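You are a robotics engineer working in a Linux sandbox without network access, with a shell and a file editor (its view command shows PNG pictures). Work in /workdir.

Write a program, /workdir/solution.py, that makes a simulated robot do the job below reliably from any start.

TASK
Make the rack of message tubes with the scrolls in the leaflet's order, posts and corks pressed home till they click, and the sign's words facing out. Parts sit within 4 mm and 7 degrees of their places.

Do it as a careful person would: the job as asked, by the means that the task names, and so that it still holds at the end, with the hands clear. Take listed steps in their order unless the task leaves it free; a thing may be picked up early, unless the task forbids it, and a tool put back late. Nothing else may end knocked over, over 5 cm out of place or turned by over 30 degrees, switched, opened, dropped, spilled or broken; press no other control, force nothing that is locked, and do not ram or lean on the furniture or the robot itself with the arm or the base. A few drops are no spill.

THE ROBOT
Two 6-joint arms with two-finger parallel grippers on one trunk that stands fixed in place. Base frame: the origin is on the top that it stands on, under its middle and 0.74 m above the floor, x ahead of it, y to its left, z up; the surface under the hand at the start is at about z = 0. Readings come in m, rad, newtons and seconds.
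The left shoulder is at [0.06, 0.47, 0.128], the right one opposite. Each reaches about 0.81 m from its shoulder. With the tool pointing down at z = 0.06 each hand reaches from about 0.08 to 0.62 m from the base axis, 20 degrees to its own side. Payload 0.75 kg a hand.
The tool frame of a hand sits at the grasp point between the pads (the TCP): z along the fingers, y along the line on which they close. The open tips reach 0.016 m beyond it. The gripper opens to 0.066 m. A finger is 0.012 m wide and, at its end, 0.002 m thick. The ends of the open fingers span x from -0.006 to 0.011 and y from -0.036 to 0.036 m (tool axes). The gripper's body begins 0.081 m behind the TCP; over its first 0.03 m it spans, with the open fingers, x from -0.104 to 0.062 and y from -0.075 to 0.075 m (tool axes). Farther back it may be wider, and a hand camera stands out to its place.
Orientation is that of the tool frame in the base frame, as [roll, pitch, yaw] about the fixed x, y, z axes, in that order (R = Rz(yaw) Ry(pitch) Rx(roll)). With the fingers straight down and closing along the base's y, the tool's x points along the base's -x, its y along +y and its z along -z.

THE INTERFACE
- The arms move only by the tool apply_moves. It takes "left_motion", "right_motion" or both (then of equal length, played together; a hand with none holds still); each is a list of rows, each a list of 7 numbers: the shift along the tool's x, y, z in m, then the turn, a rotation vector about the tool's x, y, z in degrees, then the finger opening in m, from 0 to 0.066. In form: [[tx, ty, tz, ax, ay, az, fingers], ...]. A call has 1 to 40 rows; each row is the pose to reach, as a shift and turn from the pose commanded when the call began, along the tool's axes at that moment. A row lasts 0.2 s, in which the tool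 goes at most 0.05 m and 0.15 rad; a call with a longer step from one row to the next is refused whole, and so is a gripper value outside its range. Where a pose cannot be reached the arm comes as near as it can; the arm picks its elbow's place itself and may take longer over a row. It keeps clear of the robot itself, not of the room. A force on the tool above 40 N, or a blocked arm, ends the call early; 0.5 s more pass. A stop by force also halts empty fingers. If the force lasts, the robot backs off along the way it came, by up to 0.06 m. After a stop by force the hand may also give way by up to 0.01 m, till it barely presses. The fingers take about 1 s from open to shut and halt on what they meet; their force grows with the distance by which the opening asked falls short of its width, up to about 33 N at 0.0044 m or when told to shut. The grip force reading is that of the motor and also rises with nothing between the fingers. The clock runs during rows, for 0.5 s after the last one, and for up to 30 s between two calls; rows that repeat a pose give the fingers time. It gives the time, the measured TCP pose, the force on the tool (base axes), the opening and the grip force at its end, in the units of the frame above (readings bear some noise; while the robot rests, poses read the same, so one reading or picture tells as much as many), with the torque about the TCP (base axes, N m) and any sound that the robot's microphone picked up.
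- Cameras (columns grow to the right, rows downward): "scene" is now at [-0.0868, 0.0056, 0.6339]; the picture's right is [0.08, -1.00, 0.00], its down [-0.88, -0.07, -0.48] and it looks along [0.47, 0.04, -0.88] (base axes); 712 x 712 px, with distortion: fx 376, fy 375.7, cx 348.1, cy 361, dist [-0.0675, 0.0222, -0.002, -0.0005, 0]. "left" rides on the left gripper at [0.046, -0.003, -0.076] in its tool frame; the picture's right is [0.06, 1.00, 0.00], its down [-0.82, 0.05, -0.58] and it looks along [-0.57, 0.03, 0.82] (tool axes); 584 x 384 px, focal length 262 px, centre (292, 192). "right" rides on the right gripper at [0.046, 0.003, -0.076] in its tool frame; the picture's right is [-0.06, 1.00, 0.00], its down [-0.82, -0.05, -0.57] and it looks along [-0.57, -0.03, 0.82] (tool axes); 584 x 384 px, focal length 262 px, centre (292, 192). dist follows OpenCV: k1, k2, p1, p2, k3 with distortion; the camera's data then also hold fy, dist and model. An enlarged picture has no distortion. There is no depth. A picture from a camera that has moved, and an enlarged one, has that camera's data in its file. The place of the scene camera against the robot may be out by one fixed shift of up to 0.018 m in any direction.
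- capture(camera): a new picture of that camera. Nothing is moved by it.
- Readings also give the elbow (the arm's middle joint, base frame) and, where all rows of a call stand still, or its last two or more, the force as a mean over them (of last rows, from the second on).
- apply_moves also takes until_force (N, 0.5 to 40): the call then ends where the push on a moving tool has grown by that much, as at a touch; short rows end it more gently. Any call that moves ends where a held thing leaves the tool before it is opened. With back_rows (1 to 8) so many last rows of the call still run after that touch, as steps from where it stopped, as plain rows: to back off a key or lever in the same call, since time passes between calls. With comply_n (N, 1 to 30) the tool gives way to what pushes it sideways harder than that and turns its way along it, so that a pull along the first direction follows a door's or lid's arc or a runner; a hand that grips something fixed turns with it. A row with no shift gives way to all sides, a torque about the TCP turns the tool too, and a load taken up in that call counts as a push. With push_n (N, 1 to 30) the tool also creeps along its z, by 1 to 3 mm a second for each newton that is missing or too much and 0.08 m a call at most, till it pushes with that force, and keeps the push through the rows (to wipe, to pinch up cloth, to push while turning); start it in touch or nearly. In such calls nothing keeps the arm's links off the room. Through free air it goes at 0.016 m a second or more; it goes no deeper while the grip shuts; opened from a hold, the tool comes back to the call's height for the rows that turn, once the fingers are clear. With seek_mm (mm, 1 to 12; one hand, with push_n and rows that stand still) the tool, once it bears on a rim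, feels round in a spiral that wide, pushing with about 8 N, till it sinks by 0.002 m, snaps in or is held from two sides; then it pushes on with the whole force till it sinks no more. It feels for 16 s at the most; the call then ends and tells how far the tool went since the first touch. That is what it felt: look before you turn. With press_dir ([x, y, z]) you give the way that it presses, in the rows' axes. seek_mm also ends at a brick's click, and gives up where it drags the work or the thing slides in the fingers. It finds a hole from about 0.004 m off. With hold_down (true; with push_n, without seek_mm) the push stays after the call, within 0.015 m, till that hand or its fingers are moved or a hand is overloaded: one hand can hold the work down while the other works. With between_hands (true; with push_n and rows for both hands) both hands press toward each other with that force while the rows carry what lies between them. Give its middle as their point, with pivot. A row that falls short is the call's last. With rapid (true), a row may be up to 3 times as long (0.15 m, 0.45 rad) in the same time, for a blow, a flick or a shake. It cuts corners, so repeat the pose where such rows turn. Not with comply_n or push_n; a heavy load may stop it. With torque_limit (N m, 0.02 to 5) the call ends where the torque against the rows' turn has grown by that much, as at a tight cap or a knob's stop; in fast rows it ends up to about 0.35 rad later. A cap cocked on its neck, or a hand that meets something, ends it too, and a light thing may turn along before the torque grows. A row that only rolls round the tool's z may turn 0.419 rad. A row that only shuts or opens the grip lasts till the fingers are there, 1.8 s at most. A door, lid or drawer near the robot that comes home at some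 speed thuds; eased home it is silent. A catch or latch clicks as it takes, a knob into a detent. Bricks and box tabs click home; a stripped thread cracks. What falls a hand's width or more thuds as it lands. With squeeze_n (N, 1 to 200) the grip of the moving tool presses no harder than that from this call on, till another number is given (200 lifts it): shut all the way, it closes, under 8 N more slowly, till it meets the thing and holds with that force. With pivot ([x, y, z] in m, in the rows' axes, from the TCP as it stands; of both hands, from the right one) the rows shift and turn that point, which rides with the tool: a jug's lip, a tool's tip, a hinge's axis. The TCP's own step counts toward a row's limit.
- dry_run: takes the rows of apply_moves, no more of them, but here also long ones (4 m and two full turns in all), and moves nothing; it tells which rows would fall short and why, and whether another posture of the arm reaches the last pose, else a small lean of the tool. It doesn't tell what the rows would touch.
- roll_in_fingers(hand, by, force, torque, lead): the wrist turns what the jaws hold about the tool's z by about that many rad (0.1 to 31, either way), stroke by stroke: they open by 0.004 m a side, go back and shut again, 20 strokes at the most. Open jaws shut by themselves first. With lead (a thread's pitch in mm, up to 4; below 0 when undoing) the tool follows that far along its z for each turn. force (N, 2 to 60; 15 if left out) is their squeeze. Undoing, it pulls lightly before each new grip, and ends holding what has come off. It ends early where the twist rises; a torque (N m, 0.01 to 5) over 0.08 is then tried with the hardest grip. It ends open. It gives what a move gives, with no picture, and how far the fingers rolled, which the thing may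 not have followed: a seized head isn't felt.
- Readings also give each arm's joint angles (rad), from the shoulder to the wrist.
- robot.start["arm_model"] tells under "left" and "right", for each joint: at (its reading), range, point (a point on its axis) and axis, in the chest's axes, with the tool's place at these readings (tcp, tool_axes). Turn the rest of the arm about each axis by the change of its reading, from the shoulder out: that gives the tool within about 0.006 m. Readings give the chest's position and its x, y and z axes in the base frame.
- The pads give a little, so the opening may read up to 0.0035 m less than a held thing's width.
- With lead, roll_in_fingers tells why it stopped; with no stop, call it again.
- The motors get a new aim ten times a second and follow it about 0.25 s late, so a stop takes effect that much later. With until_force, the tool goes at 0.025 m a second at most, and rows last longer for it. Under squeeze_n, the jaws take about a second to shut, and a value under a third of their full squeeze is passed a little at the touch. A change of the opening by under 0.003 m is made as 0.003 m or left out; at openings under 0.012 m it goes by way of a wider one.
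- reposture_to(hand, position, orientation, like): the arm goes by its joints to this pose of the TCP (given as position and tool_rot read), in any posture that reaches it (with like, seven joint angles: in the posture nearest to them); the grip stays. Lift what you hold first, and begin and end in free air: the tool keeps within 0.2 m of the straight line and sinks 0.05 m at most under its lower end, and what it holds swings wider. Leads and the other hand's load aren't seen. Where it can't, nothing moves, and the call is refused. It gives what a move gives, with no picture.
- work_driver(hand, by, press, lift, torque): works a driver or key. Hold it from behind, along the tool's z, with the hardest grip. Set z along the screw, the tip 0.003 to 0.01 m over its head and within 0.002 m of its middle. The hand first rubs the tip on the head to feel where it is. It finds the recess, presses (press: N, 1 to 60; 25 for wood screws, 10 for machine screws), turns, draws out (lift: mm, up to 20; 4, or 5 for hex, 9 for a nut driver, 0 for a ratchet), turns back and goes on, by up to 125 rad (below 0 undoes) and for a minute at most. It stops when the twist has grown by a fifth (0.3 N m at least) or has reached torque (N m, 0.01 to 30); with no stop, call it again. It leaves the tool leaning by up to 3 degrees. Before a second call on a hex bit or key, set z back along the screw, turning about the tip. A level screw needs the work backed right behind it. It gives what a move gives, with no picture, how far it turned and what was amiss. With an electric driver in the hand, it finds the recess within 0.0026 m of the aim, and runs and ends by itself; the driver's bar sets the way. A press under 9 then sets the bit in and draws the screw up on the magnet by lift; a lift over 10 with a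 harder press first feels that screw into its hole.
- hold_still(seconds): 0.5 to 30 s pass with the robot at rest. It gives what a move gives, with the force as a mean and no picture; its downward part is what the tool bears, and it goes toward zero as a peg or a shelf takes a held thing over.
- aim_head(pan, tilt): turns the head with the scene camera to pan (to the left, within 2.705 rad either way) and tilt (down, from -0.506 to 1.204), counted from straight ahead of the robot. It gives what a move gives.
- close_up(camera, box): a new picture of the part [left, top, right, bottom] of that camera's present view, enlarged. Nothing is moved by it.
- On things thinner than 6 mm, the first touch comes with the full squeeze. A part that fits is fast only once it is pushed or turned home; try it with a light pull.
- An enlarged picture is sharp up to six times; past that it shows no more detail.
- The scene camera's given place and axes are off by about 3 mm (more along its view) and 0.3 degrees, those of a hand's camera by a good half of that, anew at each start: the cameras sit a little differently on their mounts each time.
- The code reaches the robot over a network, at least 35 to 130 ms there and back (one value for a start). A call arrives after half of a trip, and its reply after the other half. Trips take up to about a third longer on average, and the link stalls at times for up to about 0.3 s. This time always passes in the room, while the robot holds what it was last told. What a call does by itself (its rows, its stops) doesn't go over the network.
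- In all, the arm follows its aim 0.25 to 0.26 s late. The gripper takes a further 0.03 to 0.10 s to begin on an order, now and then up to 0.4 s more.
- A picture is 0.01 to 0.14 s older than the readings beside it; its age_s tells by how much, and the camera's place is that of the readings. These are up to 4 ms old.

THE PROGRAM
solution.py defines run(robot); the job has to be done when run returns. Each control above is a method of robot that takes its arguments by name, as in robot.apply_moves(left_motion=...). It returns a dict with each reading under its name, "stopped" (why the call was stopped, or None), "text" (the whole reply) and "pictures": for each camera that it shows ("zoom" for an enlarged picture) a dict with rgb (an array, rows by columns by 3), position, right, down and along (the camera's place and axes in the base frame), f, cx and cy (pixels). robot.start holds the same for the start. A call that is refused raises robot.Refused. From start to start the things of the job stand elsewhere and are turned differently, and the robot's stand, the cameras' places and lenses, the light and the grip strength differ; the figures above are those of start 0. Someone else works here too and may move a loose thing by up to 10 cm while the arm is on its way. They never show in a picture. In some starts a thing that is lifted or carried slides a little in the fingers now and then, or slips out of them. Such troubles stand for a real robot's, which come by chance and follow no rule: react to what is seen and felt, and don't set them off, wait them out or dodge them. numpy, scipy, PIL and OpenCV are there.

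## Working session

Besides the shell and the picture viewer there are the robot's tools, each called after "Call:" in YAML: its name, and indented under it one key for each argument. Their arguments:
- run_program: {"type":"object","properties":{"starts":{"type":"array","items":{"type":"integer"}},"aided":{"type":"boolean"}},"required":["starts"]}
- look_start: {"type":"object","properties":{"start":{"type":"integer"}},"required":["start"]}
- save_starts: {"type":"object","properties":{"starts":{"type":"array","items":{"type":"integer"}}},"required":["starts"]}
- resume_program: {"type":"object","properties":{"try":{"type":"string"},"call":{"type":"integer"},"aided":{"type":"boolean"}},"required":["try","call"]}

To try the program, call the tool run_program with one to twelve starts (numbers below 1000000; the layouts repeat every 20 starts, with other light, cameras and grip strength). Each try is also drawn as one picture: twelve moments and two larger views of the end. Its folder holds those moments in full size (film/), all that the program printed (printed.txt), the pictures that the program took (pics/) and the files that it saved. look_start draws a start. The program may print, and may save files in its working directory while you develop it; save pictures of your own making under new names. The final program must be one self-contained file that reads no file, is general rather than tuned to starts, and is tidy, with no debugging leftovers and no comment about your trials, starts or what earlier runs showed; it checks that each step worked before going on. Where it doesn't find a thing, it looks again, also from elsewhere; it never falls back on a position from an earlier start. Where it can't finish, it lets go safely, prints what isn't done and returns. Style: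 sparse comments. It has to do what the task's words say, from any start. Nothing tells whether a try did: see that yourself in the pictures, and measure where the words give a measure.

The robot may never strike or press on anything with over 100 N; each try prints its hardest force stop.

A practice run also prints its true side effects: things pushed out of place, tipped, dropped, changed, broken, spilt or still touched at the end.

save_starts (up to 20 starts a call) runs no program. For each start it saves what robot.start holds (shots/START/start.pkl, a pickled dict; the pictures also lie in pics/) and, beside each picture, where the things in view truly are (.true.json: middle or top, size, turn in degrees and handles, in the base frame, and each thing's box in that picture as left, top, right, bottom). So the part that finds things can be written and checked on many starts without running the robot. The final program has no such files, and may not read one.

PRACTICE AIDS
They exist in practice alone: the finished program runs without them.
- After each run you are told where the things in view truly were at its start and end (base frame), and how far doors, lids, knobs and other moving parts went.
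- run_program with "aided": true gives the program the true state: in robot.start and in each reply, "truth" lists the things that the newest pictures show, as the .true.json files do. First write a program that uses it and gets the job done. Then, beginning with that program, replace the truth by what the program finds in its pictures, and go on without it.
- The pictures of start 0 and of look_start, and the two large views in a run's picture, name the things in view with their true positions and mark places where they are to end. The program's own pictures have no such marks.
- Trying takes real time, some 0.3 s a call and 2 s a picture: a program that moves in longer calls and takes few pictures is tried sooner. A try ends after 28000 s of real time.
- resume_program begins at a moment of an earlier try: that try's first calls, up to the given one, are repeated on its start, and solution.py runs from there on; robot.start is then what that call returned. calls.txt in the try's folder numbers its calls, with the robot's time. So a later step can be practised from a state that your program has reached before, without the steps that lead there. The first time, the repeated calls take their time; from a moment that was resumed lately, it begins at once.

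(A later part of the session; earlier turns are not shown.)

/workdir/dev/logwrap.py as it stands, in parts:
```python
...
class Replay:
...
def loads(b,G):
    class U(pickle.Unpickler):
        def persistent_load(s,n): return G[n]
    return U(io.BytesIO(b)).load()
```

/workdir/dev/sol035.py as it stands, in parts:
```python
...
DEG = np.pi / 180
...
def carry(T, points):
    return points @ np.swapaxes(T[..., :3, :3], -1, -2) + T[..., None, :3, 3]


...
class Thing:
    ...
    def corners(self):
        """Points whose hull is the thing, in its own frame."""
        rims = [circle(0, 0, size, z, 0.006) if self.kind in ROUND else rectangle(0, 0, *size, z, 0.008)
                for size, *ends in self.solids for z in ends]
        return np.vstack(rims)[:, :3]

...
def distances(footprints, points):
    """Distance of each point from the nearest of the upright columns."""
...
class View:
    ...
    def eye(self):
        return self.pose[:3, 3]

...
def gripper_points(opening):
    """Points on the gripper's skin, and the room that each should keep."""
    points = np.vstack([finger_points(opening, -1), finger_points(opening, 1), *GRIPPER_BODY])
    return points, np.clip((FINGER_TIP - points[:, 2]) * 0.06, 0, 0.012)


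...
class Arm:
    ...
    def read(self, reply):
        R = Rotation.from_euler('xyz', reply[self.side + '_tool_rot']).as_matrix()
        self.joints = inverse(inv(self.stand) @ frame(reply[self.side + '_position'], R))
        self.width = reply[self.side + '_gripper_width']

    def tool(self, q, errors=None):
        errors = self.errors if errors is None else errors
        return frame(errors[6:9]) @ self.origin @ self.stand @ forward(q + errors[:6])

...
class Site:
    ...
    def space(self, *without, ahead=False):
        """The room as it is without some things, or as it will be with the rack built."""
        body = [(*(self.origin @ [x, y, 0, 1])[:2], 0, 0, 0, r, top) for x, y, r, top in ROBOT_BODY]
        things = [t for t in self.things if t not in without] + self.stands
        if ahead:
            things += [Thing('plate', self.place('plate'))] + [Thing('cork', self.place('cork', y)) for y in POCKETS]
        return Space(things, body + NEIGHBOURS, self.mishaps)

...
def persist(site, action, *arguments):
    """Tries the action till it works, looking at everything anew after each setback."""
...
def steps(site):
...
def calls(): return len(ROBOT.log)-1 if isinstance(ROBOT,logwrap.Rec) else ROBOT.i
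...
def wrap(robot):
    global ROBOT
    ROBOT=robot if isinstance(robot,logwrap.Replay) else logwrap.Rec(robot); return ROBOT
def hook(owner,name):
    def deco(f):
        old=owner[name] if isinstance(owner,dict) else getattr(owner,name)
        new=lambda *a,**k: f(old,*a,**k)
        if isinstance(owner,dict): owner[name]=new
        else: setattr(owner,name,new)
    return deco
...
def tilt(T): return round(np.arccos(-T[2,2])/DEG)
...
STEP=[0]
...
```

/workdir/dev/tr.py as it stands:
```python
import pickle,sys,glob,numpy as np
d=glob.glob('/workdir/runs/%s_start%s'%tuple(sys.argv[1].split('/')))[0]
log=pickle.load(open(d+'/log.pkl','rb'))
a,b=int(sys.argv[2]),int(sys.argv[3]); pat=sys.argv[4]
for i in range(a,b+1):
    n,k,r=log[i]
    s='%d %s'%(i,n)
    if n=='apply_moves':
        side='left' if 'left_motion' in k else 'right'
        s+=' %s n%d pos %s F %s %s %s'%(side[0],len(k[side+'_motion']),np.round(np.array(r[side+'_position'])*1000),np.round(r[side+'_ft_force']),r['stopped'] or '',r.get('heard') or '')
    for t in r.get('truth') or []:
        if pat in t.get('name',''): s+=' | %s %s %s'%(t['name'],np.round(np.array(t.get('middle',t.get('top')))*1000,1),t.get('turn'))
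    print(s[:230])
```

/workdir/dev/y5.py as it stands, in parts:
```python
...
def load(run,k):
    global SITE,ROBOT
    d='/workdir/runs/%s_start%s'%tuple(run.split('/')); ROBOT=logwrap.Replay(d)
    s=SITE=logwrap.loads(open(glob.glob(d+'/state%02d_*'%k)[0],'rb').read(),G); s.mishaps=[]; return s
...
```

```bash
cd /workdir; sed -i "s/np.round(np.array(t.get('middle',t.get('top')))\*1000,1),t.get('turn'))/np.round(np.array(t['centre'])*1000),t.get('yaw'))/" dev/tr.py; python3 dev/tr.py 035/76 720 772 plate
```

```text
720 apply_moves l n1 pos [388. -77. 127.] F [  9. -14.   6.]  
721 apply_moves l n1 pos [388. -77. 126.] F [  9. -13.   4.]  
722 apply_moves l n6 pos [388. -77. 162.] F [-8. 13. -3.]  
723 capture | rack top plate [388. -36.  69.] -90.0
724 close_up | rack top plate [388. -36.  69.] -90.0
725 apply_moves l n20 pos [255. 448. 298.] F [ 8. -2.  6.]  
726 apply_moves r n15 pos [391. -76. 172.] F [-10. -14.  -4.]  
727 apply_moves r n3 pos [393. -71. 158.] F [1. 0. 5.]  
728 capture | rack top plate [388. -36.  69.] -90.0
729 apply_moves r n1 pos [392. -70. 156.] F [-4. -5.  1.]  
730 apply_moves r n9 pos [392. -72. 138.] F [4. 2. 5.]  
731 apply_moves r n1 pos [391. -72. 136.] F [-11. -13.   0.]  
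732 apply_moves r n1 pos [391. -72. 136.] F [-6. -7.  6.]  
733 apply_moves r n1 pos [391. -72. 136.] F [ 2.  3. 13.]  
734 apply_moves r n2 pos [391. -74. 135.] F [ 5.  6. 20.]  
735 apply_moves r n1 pos [390. -74. 134.] F [ 8. 11. 27.]  snap
736 apply_moves r n1 pos [390. -74. 135.] F [-6. -7. -2.]  
737 apply_moves r n4 pos [390. -73. 160.] F [-0.  0. -9.]  
738 apply_moves r n1 pos [391. -74. 162.] F [-0. -2. -8.]  
739 apply_moves r n15 pos [ 254. -448.  297.] F [8. 2. 6.]  
740 apply_moves l n17 pos [462.  16. 177.] F [-19.  15.  -3.]  
741 apply_moves l n10 pos [463.  12.  70.] F [ 3. -2.  6.]  
742 capture | rack top plate [388. -36.  69.] -90.0
743 close_up | rack top plate [388. -36.  69.] -90.0
744 apply_moves l n2 pos [464.  13.  58.] F [ 4. -3.  4.]  
745 apply_moves l n3 pos [464.  13.  44.] F [ 4. -2.  4.]  
746 apply_moves l n1 pos [464.  13.  42.] F [1. 1. 5.]  
747 apply_moves l n1 pos [463.  14.  40.] F [-17.  13.   3.]  
748 apply_moves l n13 pos [462.  13. 171.] F [-3.  4. -7.]  
749 apply_moves l n10 pos [ 232. -150.  164.] F [  7. -23.   2.]  
750 apply_moves l n11 pos [ 232. -150.   62.] F [ 2. -2.  5.]  
751 capture | rack top plate [376. -60.  69.] -92.0
752 close_up | rack top plate [376. -60.  69.] -92.0
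753 apply_moves l n4 pos [ 233. -150.   43.] F [ 2. -2.  5.]  
754 apply_moves l n1 pos [ 233. -149.   40.] F [-2.  3.  6.]  
755 apply_moves l n1 pos [ 233. -149.   40.] F [ 0.  3. -1.]  
756 apply_moves l n1 pos [ 234. -149.   40.] F [ 1.  4. -1.]  
757 apply_moves l n12 pos [ 233. -150.  160.] F [ -1.   0. -10.]  
758 apply_moves l n24 pos [254. 449. 297.] F [ 9. -3.  6.]  
759 apply_moves r n11 pos [ 241. -158.  168.] F [1. 0. 5.]  
760 apply_moves r n10 pos [ 238. -156.   66.] F [3. 2. 6.]  
761 capture | rack top plate [376. -60.  69.] -92.0
762 close_up | rack top plate [376. -60.  69.] -92.0
763 apply_moves r n4 pos [ 239. -157.   55.] F [0. 2. 6.]  
764 apply_moves r n3 pos [ 238. -157.   41.] F [3. 1. 7.]  
765 apply_moves r n1 pos [ 238. -157.   40.] F [2. 1. 6.]  
766 apply_moves r n1 pos [ 238. -157.   40.] F [-1. -3.  3.]  
767 apply_moves r n12 pos [ 238. -157.  168.] F [ 0.  0. -8.]  
768 apply_moves r n6 pos [ 387. -118.  179.] F [-11. -12.  -5.]  
769 apply_moves r n3 pos [ 391. -117.  160.] F [2. 2. 6.]  
770 capture | rack top plate [376. -60.  69.] -92.0
771 close_up | rack top plate [376. -60.  69.] -92.0
772 apply_moves r n6 pos [ 391. -117.  159.] F [2. 3. 1.]  
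```

```bash
cd /workdir; ls runs/035_start76/state19* ; cat dev/devtail.py | head -120
```

```text
runs/035_start76/state19_738.pkl


import sys,os,time,pickle,traceback,functools; sys.path.insert(0,'/workdir/dev')
import logwrap
np.set_printoptions(precision=1,suppress=True,linewidth=200)
QUIET=[]; IMG={}; ROBOT=None; LOG=[]; SITE=None
def calls(): return len(ROBOT.log)-1 if isinstance(ROBOT,logwrap.Rec) else ROBOT.i
def note(*a):
    t='[%d] '%calls()+' '.join('%.3g'%x if isinstance(x,(float,np.floating)) else str(x) for x in a)
    if isinstance(ROBOT,logwrap.Rec): open('notes.txt','a').write(t+'\n')
    else: LOG.append(t)
def picture(view,things,col=(255,0,0)):
    img=IMG.get(id(view.rgb),(0,None))[1]
    for t in things: img=logwrap.draw(view,placed(t.pose,visible_edges(view,t,SITE.things if SITE and t.bearer not in SITE.arms else [])[0]),col,img=img)
    if len(IMG)>6: IMG.pop(next(iter(IMG)))
    IMG[id(view.rgb)]=view.rgb,img; d='' if isinstance(ROBOT,logwrap.Rec) else '/workdir/v/'
    cv2.imwrite(d+'o%04d%s.jpg'%(calls(),'s'*(view.rgb.shape[1]!=584)),(view.rgb if img is None else img)[:,:,::-1],[1,92])
def wrap(robot):
    global ROBOT
    ROBOT=robot if isinstance(robot,logwrap.Replay) else logwrap.Rec(robot); return ROBOT
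def hook(owner,name):
    def deco(f):
        old=owner[name] if isinstance(owner,dict) else getattr(owner,name)
        new=lambda *a,**k: f(old,*a,**k)
        if isinstance(owner,dict): owner[name]=new
        else: setattr(owner,name,new)
    return deco
G=globals()
@hook(G,'refit')
def _(old,thing,views,others,prior,reach):
    c=frame([0,0,thing.length/2]); b=thing.pose@c; r=old(thing,views,others,prior,reach)
    note('  fit',thing.kind,'r%d'%(reach*1e3),offset(thing.pose@c,b)*1e3,r,'' if getattr(views[0],'located',1) else 'unlocated')
    for v in views:
        if reach<.01 and not QUIET: picture(v,[thing],(255,255,0) if thing.bearer in SITE.arms else (255,0,0))
    return r
@hook(Arm,'peck')
def _(old,s,goal,*a):
    old(s,goal,*a); note('  peck',-s.error(goal,s.held.seat[:3,3] if s.held else np.zeros(3))*1e3,'push %.1f'%s.push)
@hook(G,'enter')
def _(old,arm,*a,**k):
    note('ENTER',arm.held.kind,arm.side,'tilt',tilt(arm.pose)); r=old(arm,*a,**k); note('ENTERED',int(r)); return r
@hook(G,'let_go')
def _(old,site,arm,b,pose):
    note('LETGO',arm.held.kind,(arm.held.at()-pose[:3,3])*1e3); old(site,arm,b,pose)
@hook(Arm,'sink')
def _(old,s,goal,about,*a):
    n=calls(); r=old(s,goal,about,*a); note('  sink',calls()-n,-s.error(goal,about)*1e3,'push %.1f'%s.push,s.robot.heard); return r
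@hook(Arm,'bear')
def _(old,s,f,about,*a):
    old(s,f,about,*a); note('   bear',f,-s.error(a[0],about)*1e3,'F',ROBOT.log[-1][2][s.side+'_ft_force'] if isinstance(ROBOT,logwrap.Rec) else '',s.robot.heard)
@hook(Arm,'grip')
def _(old,s,*a,**k):
    old(s,*a,**k); note('  grip',a[0]*1e3,s.width*1e3)
def tilt(T): return round(np.arccos(-T[2,2])/DEG)
@hook(G,'plan')
def _(old,site,things,goal,*a,**k):
    t=time.process_time(); r=old(site,things,goal,*a,**k)
    if r[1]: note('PLAN',r[1].kind,'cost',r[0],r[2].side,'from',r[1].middle*1e3,'up %.1f'%r[1].pose[2,2],'pitch',round(np.arctan2(-r[3][0,2],-r[3][2,2])/DEG),'goal' if r[4] is goal else (r[4][:3,3]*1e3,round(r[4][2,2])),'cpu %.1f'%(time.process_time()-t))
    else: note('PLAN none',things[0].kind)
    return r
@hook(Site,'survey')
def _(old,s,*a):
    QUIET.append(1)
    try: r=old(s,*a)
    finally: QUIET.pop()
    note('SURVEY',' '.join('%s%s:%.2f'%(t.kind[0],(t.middle*1e3).round().astype(int),t.score) for t in s.things if t.kind in ROUND and not t.bearer and hasattr(t,'score'))); picture(s.scene,s.things); return r
@hook(Site,'in_order')
def _(old,s,h):
    r=old(s,h); note('ORDER',[[tuple(x) for x in h].index(x) for x in r],np.array(r).ravel()*100); return r
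@hook(G,'withdraw')
def _(old,s):
    note('RECOVER'); return old(s)
@hook(G,'inspect')
def _(old,s,part,y):
    r=old(s,part,y); note('INSPECT',part.kind,int(r[0]),r[1]*1e3); return r
@hook(G,'refit_ends')
def _(old,t,*a):
    z=t.pose[:3,2].copy(); s=t.surety; r=old(t,*a)
    if t.surety!=s: note('ENDS',t.kind,'up %.1f'%t.pose[2,2],s,t.surety,'FLIPPED'*int(z@t.pose[:3,2]<0))
    return r
@hook(Site,'__init__')
def _(old,s,*a):
    global SITE; SITE=s; old(s,*a)
@hook(Setback,'__init__')
def _(old,s,*a):
    old(s,*a); note('SETBACK',*a)
def dump(site,k):
    L=site.robot; keep=L.robot,L.start,getattr(site,'scene',None); L.robot=L.start=site.scene=None
    try: open('state%02d_%d.pkl'%(k,calls()),'wb').write(logwrap.dumps(site,G))
    finally:
        L.robot,L.start,site.scene=keep
STEP=[0]
@hook(G,'persist')
def _(old,site,action,*a):
    if isinstance(ROBOT,logwrap.Rec): dump(site,STEP[0]); ROBOT.save()
    note('STEP',STEP[0],*a[:2]); STEP[0]+=1
    return old(site,action,*a)
@hook(G,'run')
def _(old,robot):
    global SITE
    robot=wrap(robot)
    try:
        if os.path.exists('/workdir/dev/resume.txt') and robot.start['t']>1:
            f=[l for l in open('/workdir/dev/resume.txt').read().split() if abs(pickle.load(open(os.path.dirname(l)+'/log.pkl','rb'))[int(l[:-4].split('_')[-1])][2]['t']-robot.start['t'])<.2][0]
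            site=SITE=logwrap.loads(open(f,'rb').read(),G); site.robot.robot=robot; STEP[0]=int(os.path.basename(f)[5:7])
            for step in list(steps(site))[STEP[0]:]: persist(site,*step)
            retire(site)
        else: old(robot)
    except Trouble as e: print('not done',e)
    except logwrap.Done: raise
    except Exception as e: note(traceback.format_exc()); print('CRASH',repr(e)[:200])
    finally: robot.save()
```

```bash
cd /workdir; export OMP_NUM_THREADS=1 OPENBLAS_NUM_THREADS=1; cat > dev/col.py <<'E'
# clearance of the commanded path: col.py run/start statefile from to
import sys,pickle,glob
exec(open('/workdir/'+sys.argv[1]).read())
d=glob.glob('/workdir/runs/%s_start%s'%tuple(sys.argv[2].split('/')))[0]
a,b=int(sys.argv[3]),int(sys.argv[4])
f=max((x for x in glob.glob(d+'/state*') if int(x[:-4].split('_')[-1])<a),key=lambda x:int(x[:-4].split('_')[-1]))
site=SITE=logwrap.loads(open(f,'rb').read(),G); k0=int(f[:-4].split('_')[-1])
R=logwrap.Replay(d,b+1); R.i=k0; site.robot.robot=wrap(R); STEP[0]=int(os.path.basename(f)[5:7])
@hook(Arm,'play')
def _(old,s,aims,**k):
    if calls()+1>=a:
        sp=site.space(s.held); print('call',calls()+1,s.side,'clear',sp.clear)
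        for q in [s.aim]+list(aims):
            T=s.tool(q); pts,m=gripper_points(max(s.opening,s.width)); out=[]
            for name,P in [('grip',pts)]+([('load',carry(s.held.seat,s.held.corners()))] if s.held else []):
                D=distances(sp.footprints,carry(T,P)); i=D.argmin(); out+=[name,round(D[i]*1e3),(P[i]*1e3).round(),(carry(T,P)[i]*1e3).round()]
            print('  ',(T[:3,3]*1e3).round(),tilt(T),*out,(q/DEG).round())
    return old(s,aims,**k)
try:
    for step in list(steps(site))[STEP[0]:]: persist(site,*step)
except logwrap.Done as e: print(e)
E
python3 dev/col.py dev/sol035.py 035/76 745 749
```

```text
call 745 left clear 0.13864390015139394
   [98. 48. 59.] 43 grip 10 [ 10. -18.  16.] [80. 51. 40.] [-36.  47.  59. -46.  65.  90.]
   [96. 46. 58.] 43 grip 9 [ 10. -18.  16.] [79. 49. 40.] [-36.  47.  59. -47.  65.  90.]
   [96. 47. 52.] 43 grip 4 [ 10. -18.  16.] [79. 49. 33.] [-36.  48.  59. -47.  64.  91.]
   [96. 47. 45.] 43 grip 4 [ 10. -18.  16.] [79. 49. 26.] [-36.  48.  59. -47.  64.  91.]
call 746 left clear 0.13864390015139394
   [96. 47. 45.] 43 grip 4 [ 10. -18.  16.] [79. 49. 26.] [-36.  48.  59. -47.  64.  91.]
   [96. 47. 43.] 43 grip 4 [ 10. -18.  16.] [79. 49. 25.] [-36.  48.  59. -47.  64.  91.]
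call 747 left clear 0.13864390015139394
   [96. 47. 43.] 43 grip 4 [ 10. -17.  16.] [79. 49. 25.] [-36.  48.  59. -47.  64.  91.]
   [96. 47. 43.] 43 grip 4 [ 10. -17.  16.] [79. 49. 25.] [-36.  48.  59. -47.  64.  91.]
call 748 left clear 0.13864390015139394
   [96. 47. 43.] 43 grip 18 [ 20. -75. -78.] [ 48. 136.  86.] load 31 [  6. -12.  17.] [82. 44. 27.] [-36.  48.  59. -47.  64.  91.]
   [98. 46. 56.] 43 grip 21 [-20. -75. -78.] [ 38. 108. 124.] load 35 [  6. -12.  17.] [84. 43. 40.] [-36.  47.  59. -47.  64.  91.]
   [100.  45.  69.] 43 grip 27 [-20. -75. -78.] [ 39. 108. 135.] load 40 [ -2. -12.   9.] [86. 42. 64.] [-36.  46.  59. -47.  64.  91.]
   [99. 45. 81.] 43 grip 34 [-18. -38. -50.] [ 68.  79. 127.] load 40 [ -2. -12.   9.] [85. 42. 75.] [-36.  45.  58. -46.  65.  90.]
   [99. 46. 93.] 43 grip 37 [-12. -33. -36.] [ 71.  73. 125.] load 40 [  6. -12.  17.] [85. 42. 76.] [-36.  45.  57. -46.  66.  88.]
   [ 98.  46. 104.] 43 grip 40 [-15. -25. -14.] [ 73.  53. 124.] load 42 [  6. -12.  17.] [85. 43. 87.] [-36.  44.  56. -45.  67.  87.]
   [ 98.  46. 116.] 43 grip 41 [-10. -19.   1.] [ 76.  46. 121.] load 47 [  6. -12.  17.] [84. 43. 99.] [-36.  43.  55. -45.  69.  86.]
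   [ 97.  47. 127.] 43 grip 43 [ -7. -17.   7.] [ 77.  43. 127.] load 52 [13. -8. 23.] [ 89.  43. 102.] [-36.  42.  54. -44.  70.  85.]
   [ 96.  47. 139.] 43 grip 45 [ -4. -14.  16.] [ 79.  39. 130.] load 121 [10. 12. 13.] [108.  41. 123.] [-36.  42.  53. -44.  71.  83.]
   [ 96.  48. 151.] 43 grip 49 [  3. -14.  16.] [ 80.  44. 136.] load 131 [10. 12. 13.] [107.  42. 135.] [-36.  42.  51. -44.  73.  82.]
   [ 95.  48. 162.] 43 grip 54 [ 10. -14.  16.] [ 82.  49. 143.] load 135 [10. 12. 13.] [107.  42. 147.] [-36.  41.  50. -43.  74.  81.]
   [ 95.  49. 174.] 43 grip 60 [ 10. -14.  16.] [ 81.  50. 155.] load 147 [10. 12. 13.] [106.  43. 158.] [-36.  41.  48. -43.  76.  79.]
   [ 94.  49. 186.] 43 grip 107 [ 20.  75. -78.] [186.  88. 233.] load 150 [10. 12. 13.] [105.  43. 170.] [-36.  41.  46. -43.  77.  78.]
   [ 94.  49. 195.] 43 grip 112 [ 20.  75. -78.] [185.  88. 241.] load 153 [10. 12. 13.] [105.  43. 179.] [-36.  41.  44. -42.  79.  76.]
call 749 left clear 0.13864390015139394
   [ 94.  49. 195.] 43 grip 112 [ 20.  75. -78.] [185.  88. 241.] load 153 [10. 12. 13.] [105.  43. 179.] [-36.  41.  44. -42.  79.  76.]
   [ 77.  29. 187.] 40 grip 126 [ 20.  75. -78.] [166.  73. 235.] load 167 [10. 12. 13.] [ 89.  25. 170.] [-40.  40.  46. -38.  75.  68.]
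   [ 60.   9. 180.] 37 grip 142 [ 20.  75. -78.] [144.  59. 230.] load 41 [ 9. -6. 27.] [ 53.   1. 154.] [-44.  39.  48. -33.  71.  59.]
   [ 41.  -9. 176.] 35 grip 161 [ 20.  75. -78.] [121.  47. 227.] load 33 [13. -8. 23.] [ 33. -11. 150.] [-48.  38.  50. -28.  67.  51.]
   [ 22. -26. 173.] 34 grip 38 [10. 12. 16.] [ 34. -27. 154.] load 29 [ 7.  0. 28.] [ 22. -36. 146.] [-52.  37.  52. -24.  63.  42.]
   [  1. -43. 172.] 34 grip 36 [10. 12. 16.] [ 13. -42. 153.] load 29 [ 9.  6. 27.] [  7. -50. 145.] [-56.  36.  54. -19.  59.  34.]
   [-22. -59. 172.] 35 grip 44 [10. 14. 16.] [ -7. -57. 154.] load 41 [13.  8. 23.] [-13. -60. 147.] [-60.  34.  56. -14.  55.  25.]
   [-46. -74. 175.] 36 grip 65 [11. 15. 12.] [-31. -68. 159.] load 514 [-10.   0.  16.] [-42. -91. 168.] [-64.  33.  58.  -9.  51.  17.]
   [-72. -88. 179.] 39 grip 484 [-104.  -24.  -88.] [ -92. -121.  312.] load 499 [-9. -6. 15.] [ -73. -106.  173.] [-68.  32.  61.  -5.  47.   8.]
   [-101. -102.  185.] 42 grip 476 [-104.  -24.  -88.] [-120. -129.  319.] load 485 [-9. -6. 15.] [-101. -120.  179.] [-72.  31.  63.  -0.  43.  -0.]
   [-132. -114.  191.] 45 grip 472 [-104.  -24.  -88.] [-150. -133.  327.] load 472 [-2. -6. 24.] [-131. -133.  176.] [-76.  30.  65.   5.  39.  -9.]
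call 750 left clear 0.13864390015139394
   [-132. -114.  191.] 45 grip 472 [-104.  -24.  -88.] [-150. -133.  327.] load 472 [-2. -6. 24.] [-131. -133.  176.] [-76.  30.  65.   5.  39.  -9.]
   [-131. -115.  178.] 44 grip 469 [-104.  -24.  -88.] [-148. -136.  313.] load 472 [-2. -6. 24.] [-131. -133.  162.] [-75.  31.  65.   4.  39.  -8.]
   [-131. -114.  165.] 42 grip 466 [-104.  -24.  -88.] [-147. -139.  300.] load 473 [-2. -6. 24.] [-130. -132.  148.] [-75.  32.  65.   4.  39.  -8.]
   [-131. -115.  153.] 42 grip 466 [-104.  -24.  -88.] [-147. -139.  288.] load 472 [-2. -6. 24.] [-131. -133.  137.] [-75.  32.  67.   4.  37.  -9.]
   [-131. -115.  142.] 42 grip 466 [-104.  -24.  -88.] [-147. -139.  277.] load 472 [-2. -6. 24.] [-131. -133.  125.] [-75.  33.  69.   5.  35.  -9.]
   [-132. -115.  130.] 43 grip 125 [ 3. 14. 16.] [-116. -118.  117.] load 126 [ 6. 12. 17.] [-118. -118.  114.] [-75.  33.  70.   5.  33.  -9.]
   [-132. -115.  119.] 43 grip 121 [-4. 14. 16.] [-114. -123.  110.] load 123 [ 6. 12. 17.] [-118. -118.  103.] [-75.  34.  71.   6.  31. -10.]
   [-133. -116.  108.] 43 grip 117 [ 20.  75. -78.] [-85. -26. 151.] load 121 [ 6. 12. 17.] [-118. -118.   91.] [-76.  34.  72.   6.  30. -10.]
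   [-133. -116.   96.] 43 grip 110 [ 20.  75. -78.] [-85. -27. 140.] load 120 [ 6. 12. 17.] [-119. -119.   80.] [-76.  35.  73.   6.  28. -11.]
   [-133. -116.   85.] 43 grip 104 [ 20.  75. -78.] [-86. -27. 128.] load 107 [ 6. 12. 17.] [-119. -119.   68.] [-76.  36.  74.   7.  26. -12.]
   [-134. -116.   73.] 43 grip 58 [16. 22. -6.] [-119.  -94.   67.] load 62 [17.  6. 19.] [-128. -115.   48.] [-76.  37.  75.   8.  24. -12.]
   [-134. -116.   62.] 43 grip 48 [ 18.  25. -14.] [-118.  -86.   60.] load 57 [14.  8. 10.] [-127. -110.   45.] [-76.  38.  76.   8.  23. -13.]
(750, 'apply_moves')
```

```bash
cd /workdir; cat src/d_find.py
```

```text
# ---------------------------------------------------------------- finding things

WHITE = ('tube', 'post')
PLATE_STAND, HOLE_FLOOR, LEAFLET_LEAN = 0.008, 0.003, 0.535
LEAST_SCORE, TRUSTED_SCORE, SURE_SCORE = 0.5, 0.92, 1.05
# Glass shows weaker edges and colour than the other parts.
GLASS_SHARE = 0.78


def ramp(value, low, high):
    return np.clip((value - low) / (high - low), 0, 1)


def tones(view):
    """The picture's colours with the camera's cast taken out: the mat is near (-0.7, 0.3), the table (0.3, 0)."""
    if view.tones is None:
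        c, g = (cv2.GaussianBlur(a, (0, 0), 1.2) for a in (view.warmth, view.green))
        lit = (view.free > 0.5) & (view.grey > np.log(45)) & (view.image.max(2) < 248)
        mat = lit & (view.teal > 0.9)
        cold, teal = (np.median(a[mat]) if mat.sum() > 500 else usual for a, usual in ((c, -0.75), (g, 0.3)))
        wood = lit & (c > cold + 0.85)
        warm = np.median(c[wood]) if wood.sum() > 3000 else cold + 1.12
        view.tones = np.dstack([(c - warm) / (warm - cold) + 0.3, g - teal + 0.3]).astype('f4')
    return view.tones


def likeness(view, kind, hue=None):
    """How much each pixel has the colour of such a thing, from 0 to 1."""
    c, g = np.moveaxis(tones(view), 2, 0)
    glare = 0.14 * ramp(view.image[..., 0], 225, 252) + 0.04 * ramp(view.image[..., 1], 235, 252)
    if kind == 'tube':
        like = ramp(c, -0.58, -0.48) * ramp(c + glare, 0.25, 0.17) * ramp(g, 0.3, 0.22) * ramp(view.grey, 3.9, 4.3)
    elif kind == 'post':
        like = ramp(c, -0.3, -0.2) * ramp(c + glare, 0.23, 0.16) * ramp(view.grey, 4.2, 4.7)
    elif kind == 'cork':
        like = ramp(c, 0.33, 0.43) * ramp(g, 0.16, 0.08) * ramp(g, -0.25, -0.15)
    elif kind == 'sign':
        like = ramp(g, -0.15, -0.3) * ramp(c, -0.1, 0.05)
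    elif kind == 'scroll':
        like = ramp(np.hypot(c - hue[0], g - hue[1]), 0.3, 0.15)
    else:
        like = ramp(c, 0.0, 0.2) * ramp(g, -0.3, -0.15)
    return (like * view.free).astype('f4')


def resting(kind):
    """The ways in which a thing can rest, as turns and the height of its middle over the floor."""
    thing = Thing(kind, np.eye(4))
    half = thing.length / 2
    if kind in ROUND:
        ways = [(np.eye(3), half)] + [(turn(0, np.pi), half)] * (kind == 'cork')
        return ways + [(turn(2, a * DEG) @ turn(1, np.pi / 2), thing.radius) for a in range(0, 360, 15)]
    yaws = [turn(2, a * DEG) for a in range(-90, 90, 6)]
    return [(R, half + stand) for R in yaws for stand in ((PLATE_STAND, 0) if kind == 'plate' else (0,))]


def probes(view, thing, R, middles):
    """Pixels on and just beside a thing for each place of its middle."""
    if thing.kind not in ROUND:
        (hx, hy), h = thing.solids[0][0], thing.length / 2
        on = lattice([-0.8 * hx, 0.8 * hx], np.linspace(-0.92, 0.92, 7) * hy, [h] if hx > 0.01 else [0, 0.7 * h])
        off = np.vstack([lattice([hx + 0.005], np.linspace(-0.9, 0.9, 5) * hy, [h + 0.003]),
                         lattice([-hx - 0.005], np.linspace(-0.9, 0.9, 5) * hy, [-h - 0.005]),
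                         lattice([-0.5 * hx, 0.5 * hx], [-hy - 0.009, hy + 0.009], [0])])
        return (view.project(middles[:, None] + P @ R.T) for P in (on, off))
    rays = unit(middles - view.eye)[:, None]
    axis = R[:, 2]
    side = unit(np.cross(rays, axis + 1e-4))
    ahead = np.cross(side, rays)
    low, high = {'post': (-0.025, 0.015), 'cork': (-0.002, 0.0105)}.get(thing.kind, np.array([-0.5, 0.5]) * thing.length)
    spine = middles[:, None] + np.linspace(low, high, 6 if thing.kind != 'cork' else 2)[:, None] * axis
    cap = thing.radius * abs(rays @ axis)[..., None] * ahead
    ends = np.concatenate([spine[:, :1] - 0.6 * cap, spine[:, -1:] + 0.6 * cap], 1)
    on = [spine + k * thing.radius * side for k in (-0.65, 0, 0.65)] + [ends]
    off = [spine + k * (thing.radius + 0.004) * side for k in (-1, 1)]
    beyond = middles[:, None] + np.array([[-0.5], [0.5]]) * thing.length * axis + np.array([[-1], [1]]) * (cap + 0.004 * ahead)
    off += [beyond + k * thing.radius * side for k in (-0.4, 0.4)]
    return (view.project(np.concatenate(P, 1)) for P in (on, off))


def colour_score(views, thing, R, middles):
    """How much more of the thing's colour lies within its outline than around it."""
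    total, weight = 0, 1e-6
    for view in views:
        like, clear = view.likeness
        on, off = probes(view, thing, R, middles)
        seen = view.sample(clear, on).mean(1)
        inside = view.sample(like, on).mean(1) / (seen + 1e-6)
        around = view.sample(like, off).mean(1) / np.maximum(view.sample(clear, off).mean(1), 0.5)
        w = seen ** 2 * (1 if view is views[0] else np.clip(0.2 / norm(middles - view.eye, axis=1), 0, 0.8) ** 2)
        total, weight = total + w * (inside - 0.7 * around), weight + w
    return total / np.maximum(weight, 0.3)


def map_likeness(view, kind, hue, known):
    """Keeps the likeness with the view, leaving out the known things that are of such a colour."""
    clear = view.free.copy()
    for thing in known:
        if thing.kind in ('leaflet', kind) or (thing.kind in WHITE) == (kind in WHITE):
            view.blot(clear, carry(thing.pose, thing.corners()))
    view.likeness = likeness(view, kind, hue) * clear, clear


def guesses(views, kind, hue, area, count):
    """Groups of rival poses of rest, within the area (two corners), whose outline holds the thing's colour."""
    thing, view = Thing(kind, np.eye(4), hue), views[0]
    like = view.likeness[0]
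    xy = lattice(*(np.arange(lo, hi, 0.003 if kind in ROUND else 0.004) for lo, hi in zip(*area)))
    outside = (abs(xy) - MAT_HALF).max(1)
    size = int(2.2 * min(thing.radius, 0.007) * view.f / norm(np.r_[xy.mean(0), 0] - view.eye)) + 1
    near = cv2.blur(like, (size, size))
    found = []
    for R, height in resting(kind):
        middles = np.c_[xy, floor_at(xy) + height]
        upright = abs(R[2, 2]) > 0.5
        if kind in ROUND and upright:
            middles = middles[(outside < 0) | (outside > 0.6 * thing.radius)]
        spot = [0, 0, 0.012 - height] if kind == 'tube' and upright else R @ [0.8 * thing.radius * (kind == 'plate'), 0, 0]
        middles = middles[view.sample(near, view.project(middles + spot)) > 0.3]
        if len(middles):
            middles = middles[np.argsort(-colour_score(views[:1], thing, R, middles))[:count * (60 if upright else 12)]]
            found += [(score, R, m) for score, m in zip(colour_score(views, thing, R, middles), middles) if score > 0.2]
    if not found:
        return
    _, turns, middles = (np.array(a) for a in zip(*sorted(found, key=lambda f: -f[0])))
    axes = turns[:, :, 2 if kind in ROUND else 1]
    sight = unit(middles - view.eye)
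    left = np.ones(len(middles), bool)
    while left.any():
        lead = left.argmax()
        apart = np.cross(middles - middles[lead], sight[lead])
        lengthwise = unit(np.cross(axes[lead], sight[lead]))
        sideways = norm(apart - np.outer(apart @ lengthwise, lengthwise), axis=1)
        group = left & (sideways < 0.014) & (norm(apart, axis=1) < max(0.018, 0.45 * thing.length))
        left &= ~group
        poses = []
        while group.any() and len(poses) < {'cork': 7, 'tube': 4, 'post': 3, 'scroll': 3}.get(kind, 1):
            i = group.argmax()
            group &= (abs(axes @ axes[i]) < 0.85) | (norm((middles - middles[i]) * [1, 1, 4], axis=1) > 0.025)
            poses.append(frame(middles[i], turns[i]) @ frame([0, 0, -thing.length / 2]))
        flip = {'base': frame(R=turn(2, np.pi)), 'post': FLIPS['post'], 'cork': FLIPS['cork']}.get(kind)
        poses += [pose @ flip for pose in poses if flip is not None]
        yield [Thing(kind, pose, hue) for pose in poses]


def in_block(kind, hue, known):
    """Such things as they would stand in the holes of their block."""
    return [Thing(kind, block.pose @ frame([x, y, HOLE_FLOOR]), hue)
            for block in known if block.kind == kind + ' block' for x, y, _ in HOLES[block.kind]]


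def visible_edges(view, thing, others):
    edges = thing.contour(view.eye)
    world = placed(thing.pose, edges)
    keep = view.sees(world[:, :3]) & (world[:, 2] > floor_at(world) - 0.002)
    near = [t for t in others if t is not thing and (t.kind, thing.kind) != ('tube', 'scroll')
            and norm(np.cross(t.middle - view.eye, unit(thing.middle - view.eye))) < 0.2]
    return edges[keep & ~hidden_by(near, view.eye, world[:, :3])], len(edges)


def search_edges(thing, views, others, prior, reach):
    """The nudge that lays most of the thing's edges on steps in colour (cross-entropy search)."""
    tables = []
    for view in views:
        edges = placed(thing.pose, visible_edges(view, thing, others)[0])
        score, s, uv, n = view.profiles(edges, reach * view.f / norm(thing.middle - view.eye))
        slope = ((view.project(edges[:, None, :3] + 1e-4 * np.eye(3)) - uv[:, None]) * n[:, None]).sum(2) / 1e-4
        J = np.c_[slope, np.cross(edges[:, :3] - thing.middle, slope)] / (s[1] - s[0])
        tables.append((view, (score / (score + 0.12)).astype('f4'), J))
    random = np.random.default_rng(0)
    mean = np.zeros(6)
    spread = inv(prior + weights([0.6 * reach] * 3, [0.6 * reach / norm(thing.corners().std(0))] * 3))
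    for _ in range(5):
        X = random.multivariate_normal(mean, spread, 500)
        X[0] = mean
        gain = -0.5 * ((X @ prior) * X).sum(1)
        for view, score, J in tables:
            if len(J):
                where = np.dstack(np.broadcast_arrays(X @ J.T + score.shape[1] // 2, np.arange(len(J))))
                gain += 0.7 * view.sample(score, where).sum(1)
        best = X[np.argsort(-gain)[:12]]
        mean, spread = best[0], np.cov(best.T) + 0.05 * spread
    return mean


def fit(thing, views, others, prior, reach):
    """Moves the thing by up to the reach, till its edges lie on those in the pictures."""
    centre = frame([0, 0, thing.length / 2])
    start = thing.pose @ centre
    if thing.kind in ROUND:
        prior = prior + 1e6 * np.outer(*[np.r_[0, 0, 0, thing.pose[:3, 2]]] * 2)
    x = search_edges(thing, views, others, prior, reach)
    thing.pose = nudged(start, x) @ inv(centre)

    def misfit(x):
        pose = nudged(start, x)
        return np.concatenate([((v.project(carry(pose, P)) - q) * n).sum(1) for v, P, q, n in found])

    for reach in (0.0012, 0.0007):
        found = []
        for view in views:
            edges, _ = visible_edges(view, thing, others)
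            pixels = max(1.5, reach * view.f / norm(thing.middle - view.eye))
            strength, q, n = view.find_edges(placed(thing.pose, edges), pixels)
            ok = strength > 0.04
            found.append((view, edges[ok, :3] - centre[:3, 3], q[ok], n[ok] / pixels * ramp(strength[ok, None], -0.1, 0.2)))
        x, _ = solve(misfit, prior * 3, 0.45, x, 3)
        thing.pose = nudged(start, x) @ inv(centre)


def support(thing, views, others):
    """The share of the thing's edges that the pictures bear out."""
    total = count = 0
    for view in views:
        edges, whole = visible_edges(view, thing, others)
        edges = placed(thing.pose, edges)
        near = max(0.8, 0.0004 * view.f / norm(thing.middle - view.eye))
        strength, q, n = view.find_edges(edges, 2.5 * near)
        miss = ((view.project(edges[:, :3]) - q) * n).sum(1)
        total += (ramp(strength, 0.03, 0.15) * np.exp(-0.5 * (miss / near) ** 2)).sum()
        count += len(edges) + 0.1 * (whole - len(edges))
    return total / max(count, 1)


def enough(thing, level):
    return level * (GLASS_SHARE if thing.kind == 'tube' else 1)


def refit(thing, views, others, prior, reach):
    fit(thing, views, others, prior, reach)
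    return support(thing, views, others)


def refit_ends(thing, views, others, prior, reach):
    """Like refit, but turns a part end for end once all its pictures so far speak for that."""
    if thing.kind not in UNLIKE_ENDS or thing.kind == 'post' and thing.standing and not thing.bearer:
        return refit(thing, views, others, prior, reach)
    rival = Thing(thing.kind, thing.pose @ FLIPS[thing.kind])
    own, other = (refit(t, views, [t for t in others if t is not thing], prior, reach) for t in (thing, rival))
    thing.surety = min(thing.surety, 0.1) + own - other
    if thing.surety < 0:
        thing.pose, thing.surety = rival.pose, -thing.surety
    return max(own, other)


def prior_about(thing, pivot, shifts, turns):
    """How freely the thing may shift along, and turn about, the axes of the pivot frame."""
    A = np.kron(np.eye(2), pivot[:3, :3].T)
    A[:3, 3:] = pivot[:3, :3].T @ np.cross(np.eye(3), pivot[:3, 3] - thing.middle).T
    return A.T @ weights(shifts, turns) @ A


def rest_prior(thing):
    """How freely a thing that rests on the table or the mat may differ from a guess."""
    to_rim = abs((abs(thing.middle[:2]) - MAT_HALF).max())
    lying = thing.kind in ROUND and abs(thing.pose[2, 2]) < 0.9
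    if lying and to_rim < thing.length / 2 + 0.012:
        return weights([0.01, 0.01, 0.005], [0.2] * 3)
    rise = 0.004 if thing.kind == 'plate' else 0.0007
    return weights([0.01, 0.01, rise], [0.005, 0.005, 0.3])


def witnesses(thing, views):
    """The first view, and the two others that show the thing best."""
    corners = carry(thing.pose, thing.corners())
    worth = [view.sees(corners).mean() ** 3 / norm(thing.middle - view.eye) for view in views[1:]]
    return views[:1] + [views[1 + i] for i in np.argsort(worth)[::-1][:2] if worth[i] > 1]


def appraise(thing, views, known):
    """Fits a guess and tells how well it is borne out in edges and colour."""
    views = witnesses(thing, views)
    reach = 0.008 if thing.kind in ROUND else 0.014
    fit(thing, views[:1], known, rest_prior(thing), reach)
    if len(views) > 1:
        fit(thing, views, known, rest_prior(thing), 0.005)
    thing.colour = colour_score(views, thing, thing.pose[:3, :3], thing.middle[None])[0]
    thing.edge = support(thing, views, known)
    steep = abs(thing.pose[2, 2])
    unlikely = 0.2 * (steep > 0.9 and abs(lowest(thing) - floor_at(thing.middle)) > 0.006) + 0.06 * (0.1 < steep < 0.9)
    unlikely += 0.04 * (thing.kind == 'cork' and not thing.standing)
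    return thing.edge + 0.5 * thing.colour - unlikely * (thing.kind in ROUND)


def overlap(view, a, b):
    """The share of the smaller outline that two things have in common."""
    hulls = [cv2.convexHull(view.project(carry(t.pose, t.corners())).astype('f4')) for t in (a, b)]
    return cv2.intersectConvexConvex(*hulls)[0] / min(cv2.contourArea(h) for h in hulls)


def clash(view, a, b):
    sunk = distances(b.footprints(), carry(a.pose, a.corners())).min() < -0.003
    if b.kind not in ROUND and a.kind in ROUND:
        return sunk and not a.standing or a.kind == 'cork' and overlap(view, a, b) > 0.8
    return sunk or overlap(view, a, b) > (0.75 if a.kind == b.kind else 0.9)


def find(views, kind, count, area, known, hue=None):
    """The best borne out things of a kind beside the known ones, so many at the most."""
    for view in views:
        map_likeness(view, kind, hue, known)
    housed = [t for t in in_block(kind, hue, known) if (area[0] < t.at()[:2]).all() and (t.at()[:2] < area[1]).all()
              and colour_score(views, t, t.pose[:3, :3], t.middle[None])[0] > 0.15]
    found, spare = [], 2 + bool(housed)
    for group in itertools.chain([housed], guesses(views, kind, hue, area, count)):
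        group = [t for t in group if not any(overlap(views[0], t, other) > 0.8 for other in found)]
        for thing in group:
            thing.score = appraise(thing, views, known)
        good = [t for t in group if t.score > LEAST_SCORE and not any(clash(views[0], t, other) for other in known)]
        ranked, found = sorted(found + good, key=lambda t: -t.score), []
        for thing in ranked:
            if not any(clash(views[0], thing, other) for other in found):
                found.append(thing)
        spare -= bool(group) and (len(found) >= count or not good)
        if spare < 0 or len(found) >= count and found[count - 1].score > SURE_SCORE:
            break
    return found[:count]


def find_leaflet(view):
    """The leaflet leans back behind the mat, and is the only thing there that is full of print."""
    (_, half), _, height = SOLIDS['leaflet'][0]
    ys, zs = np.arange(-0.7, 0.7, 0.002), np.arange(0.4 * height, height, 0.002)
    sheet = carry(frame([MAT_HALF[0] + 0.03, 0, 0], turn(1, LEAFLET_LEAN)), lattice([0], ys, zs))
    grey = view.sample(view.grey, view.project(sheet)).reshape(len(ys), len(zs))
    ink = ramp(cv2.morphologyEx(grey, cv2.MORPH_BLACKHAT, np.ones((7, 7))), 0.1, 0.3).mean(1)
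    y = ys[np.convolve(ramp(ink, 0.02, 0.08), np.hanning(int(half / 0.001) + 20) ** 0.2, 'same').argmax()]
    tries = [Thing('leaflet', frame([MAT_HALF[0] + dx, y + dy, 0], turn(1, LEAFLET_LEAN)))
             for dx, dy in lattice([0.025, 0.05], [-0.03, -0.01, 0.01])]
    scores = [refit(t, [view], [], weights([0.02, 0.02, 0.002], [0.003, 0.02, 0.03]), 0.02) for t in tries]
    return [tries[np.argmax(scores)]] if max(scores) > 0.3 else []
```

```bash
cd /workdir; cat src/b_things.py
```

```text
# ---------------------------------------------------------------- the things of the job

MAT_HALF, MAT_TOP = np.array([0.16, 0.40]), 0.010
GRID_PITCH, TABLE_END = 0.010, 0.605
ROW_X, POCKETS, STUDS = 0.008, np.arange(2, -3, -1) * 0.040, (0.110, -0.110)
SLOT_X = -0.026
BASE_HEIGHT, POCKET_DEPTH, SLOT_DEPTH = 0.016, 0.006, 0.006
POST_BODY, SOCKET_RADIUS = 0.040, 0.0042

# A solid is (radius or box half sizes, bottom, top); a hole is (x, y, radius) in the top face.
SOLIDS = {
    'post': [(0.009, 0, POST_BODY), (0.004, POST_BODY, 0.050)],
    'tube': [(0.01275, 0, 0.085)],
    'cork': [(0.008, 0, 0.009), (0.0125, 0.009, 0.0205)],
    'scroll': [(0.0065, 0, 0.066)],
    'plate': [((0.022, 0.125), 0, 0.006)],
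    'sign': [((0.0025, 0.040), 0, 0.030)],
    'base': [((0.036, 0.125), 0, BASE_HEIGHT)],
    'tube block': [((0.022, 0.125), 0, 0.016)],
    'scroll block': [((0.018, 0.115), 0, 0.022)],
    'leaflet': [((0.001, 0.2125), 0, 0.302)],
    'plate stand': [((0.015, 0.004), 0, 0.008)],
    'sign stand': [((0.012, 0.026), 0, 0.010)],
}
HOLES = {
    'plate': [(0, y, 0.0134) for y in POCKETS] + [(0, y, 0.005) for y in STUDS],
    'base': [(ROW_X, y, 0.0134) for y in POCKETS],
    'tube block': [(0, k * 0.050, 0.0135) for k in range(-2, 3)],
    'scroll block': [(0, k * 0.047, 0.0075) for k in range(-2, 3)],
}
TUBE_WALLS = [(0.01275, 0.002, 0.085), (0.010, 0.004, 0.085)]
ROUND = ('post', 'tube', 'cork', 'scroll')
UNLIKE_ENDS = ROUND[:3]
# The turns that leave a thing's outline nearly as it was.
FLIPS = {kind: frame([0, 0, z], turn(0, np.pi))
         for kind, z in (('post', POST_BODY), ('tube', 0.085), ('cork', 0.0205), ('scroll', 0.066))}


class Thing:
    """A thing with its origin at its bottom; it moves along with its bearer, a hand or another thing."""
    surety, doubtful = 0.03, False

    def __init__(self, kind, pose, hue=None):
        self.kind, self.hue = kind, hue
        self.bearer, self.seat, self.riders = None, pose, []
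        self.solids = SOLIDS[kind]
        self.length = self.solids[-1][2]
        self.radius = max(np.ravel(s[0])[0] for s in self.solids)

    @property
    def pose(self):
        return self.bearer.pose @ self.seat if self.bearer else self.seat

    @pose.setter
    def pose(self, T):
        self.seat = inv(self.bearer.pose) @ T if self.bearer else T

    def rest_on(self, bearer, pose):
        self.bearer = bearer
        self.pose = pose

    def at(self, x=0.0, y=0.0, z=0.0):
        return self.pose[:3] @ [x, y, z, 1]

    @property
    def middle(self):
        return self.at(z=self.length / 2)

    @property
    def standing(self):
        return self.pose[2, 2] > 0.9

    def hides(self, eye, points, grow=-0.0003):
        """Which of the points the thing hides from the eye."""
        back = inv(self.pose)
        P = carry(back, points)
        d = carry(back, eye[None]) - P
        d = np.where(abs(d) < 1e-9, 1e-9, d)
        hidden = np.zeros(len(P), bool)
        for size, bottom, top in self.solids:
            spans = [((bottom - grow - P[:, 2]) / d[:, 2], (top + grow - P[:, 2]) / d[:, 2])]
            if self.kind in ROUND:
                a = (d[:, :2] ** 2).sum(1)
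                b = (d[:, :2] * P[:, :2]).sum(1) / a
                s = np.sqrt(np.maximum(b * b - ((P[:, :2] ** 2).sum(1) - (size + grow) ** 2) / a, 0))
                spans.append((-b - s, -b + s))
            else:
                spans += [((-h - grow - P[:, k]) / d[:, k], (h + grow - P[:, k]) / d[:, k])
                          for k, h in enumerate(size)]
            spans = np.sort(spans, 1)
            hidden |= np.maximum(spans[:, 0].max(0), 0) < np.minimum(spans[:, 1].min(0), 1)
        return hidden

    def contour(self, eye, step=0.002):
        """The edges that show from the eye, in the thing's own frame."""
        e = carry(inv(self.pose), eye[None])[0]
        edges = [circle(*hole, self.length, step) for hole in HOLES.get(self.kind, [])]
        for size, bottom, top in TUBE_WALLS if self.kind == 'tube' else self.solids:
            if self.kind in ROUND:
                spread = np.arccos(min(1, size / (norm(e[:2]) + 1e-9)))
                sides = [size * np.array([np.cos(a), np.sin(a)])
                         for a in np.arctan2(e[1], e[0]) + np.array([-spread, spread])]
                edges += [circle(0, 0, size, z, step) for z in (bottom, top)]
            else:
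                sides = lattice([-1, 1], [-1, 1]) * size
                edges += [rectangle(0, 0, *size, z, 2 * step) for z in (bottom, top)]
            edges += [segment((*p, bottom), (*p, top), step) for p in sides]
        if self.kind == 'post':
            edges.append(circle(0, 0, SOCKET_RADIUS, 0, step / 2))
        if self.kind == 'base':
            edges.append(rectangle(SLOT_X, 0, 0.00275, 0.0405, self.length, 2 * step))
        edges = np.vstack(edges + [placed(t.seat, t.contour(eye, 2 * step)) for t in self.riders])
        if self.kind == 'tube':
            return edges
        return edges[~self.hides(eye, carry(self.pose, edges[:, :3]), -0.0001)]

    def corners(self):
        """Points whose hull is the thing, in its own frame."""
        rims = [circle(0, 0, size, z, 0.006) if self.kind in ROUND else rectangle(0, 0, *size, z, 0.008)
                for size, *ends in self.solids for z in ends]
        return np.vstack(rims)[:, :3]

    def footprints(self):
        """Rows of x, y, yaw, half length, half width, corner radius, top."""
        if self.kind in ROUND and abs(self.pose[2, 2]) > 0.9:
            return [(*self.at(z=(bottom + top) / 2)[:2], 0, 0, 0, r, max(self.at(z=bottom)[2], self.at(z=top)[2]))
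                    for r, bottom, top in self.solids]
        if self.kind == 'leaflet':
            yaw, half = np.arctan2(-self.pose[0, 1], self.pose[1, 1]), self.solids[0][0][1]
            return [(*(self.at(z=z)[:2] + [0.1, 0]), yaw, 0.1, half, 0, self.at(z=z + 0.03)[2])
                    for z in np.arange(0, self.length, 0.03)]
        P = carry(self.pose, self.corners())
        (x, y), (w, h), angle = cv2.minAreaRect(P[:, :2].astype('f4') * 1000)
        return [(x / 1000, y / 1000, angle * DEG, w / 2000, h / 2000, 0, P[:, 2].max())]


def lowest(thing, pose=None):
    return carry(thing.pose if pose is None else pose, thing.corners())[:, 2].min()


def hidden_by(things, eye, points, grow=-0.0003):
    hidden = np.zeros(len(points), bool)
    for thing in things:
        hidden |= thing.hides(eye, points, grow)
    return hidden


def distances(footprints, points):
    """Distance of each point from the nearest of the upright columns."""
    nearest = np.full(points.shape[:-1], 1.0)
    lo, hi = points.reshape(-1, 3).min(0), points.reshape(-1, 3).max(0)
    for x, y, yaw, half_x, half_y, r, top in footprints:
        reach = np.hypot(half_x, half_y) + r + 0.04
        if top + 0.04 < lo[2] or (lo[:2] - reach > (x, y)).any() or (hi[:2] + reach < (x, y)).any():
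            continue
        dx, dy = points[..., 0] - x, points[..., 1] - y
        c, s = np.cos(yaw), np.sin(yaw)
        u, v = abs(c * dx + s * dy) - half_x, abs(c * dy - s * dx) - half_y
        side = np.hypot(np.maximum(u, 0), np.maximum(v, 0)) + np.minimum(np.maximum(u, v), 0) - r
        above = points[..., 2] - top
        d = np.hypot(np.maximum(side, 0), np.maximum(above, 0)) + np.minimum(np.maximum(side, above), 0)
        nearest = np.minimum(nearest, d)
    return nearest


def floor_at(xy):
    return np.where((abs(xy[..., :2]) < MAT_HALF).all(-1), MAT_TOP, 0.0)
```

```bash
cd /workdir; cp solution.py dev/sol_keep.py; cat > solution.py <<'E'
import pickle, numpy as np
from scipy.spatial.transform import Rotation as R
def T(r):
    M=np.eye(4); M[:3,3]=r[:3]; M[:3,:3]=R.from_rotvec(r[3:6],degrees=True).as_matrix(); return M
def run(robot):
    log=pickle.load(open('/workdir/runs/035_start76/log.pkl','rb'))
    def see(tag,r0):
        r=robot.capture(camera='scene')
        print(tag,np.round(np.array(r0['left_position'])*1000),[(t['centre'],t['yaw']) for t in r['truth'] if 'plate' in t['name']])
    for i in range(744,750):
        n,k,_=log[i]; rows=k['left_motion']
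        if i<748: see(i,robot.apply_moves(**k)); continue
        last=np.eye(4)
        for j in range(0,len(rows),3):
            out=[]
            for r in rows[j:j+3]:
                M=np.linalg.inv(last)@T(np.array(r)); out.append([*M[:3,3],*R.from_matrix(M[:3,:3]).as_rotvec(degrees=True),r[6]])
            last=T(np.array(rows[j:j+3][-1]))
            see((i,j),robot.apply_moves(left_motion=[[float(x) for x in r] for r in out]))
E
```

```text
(no output)
```

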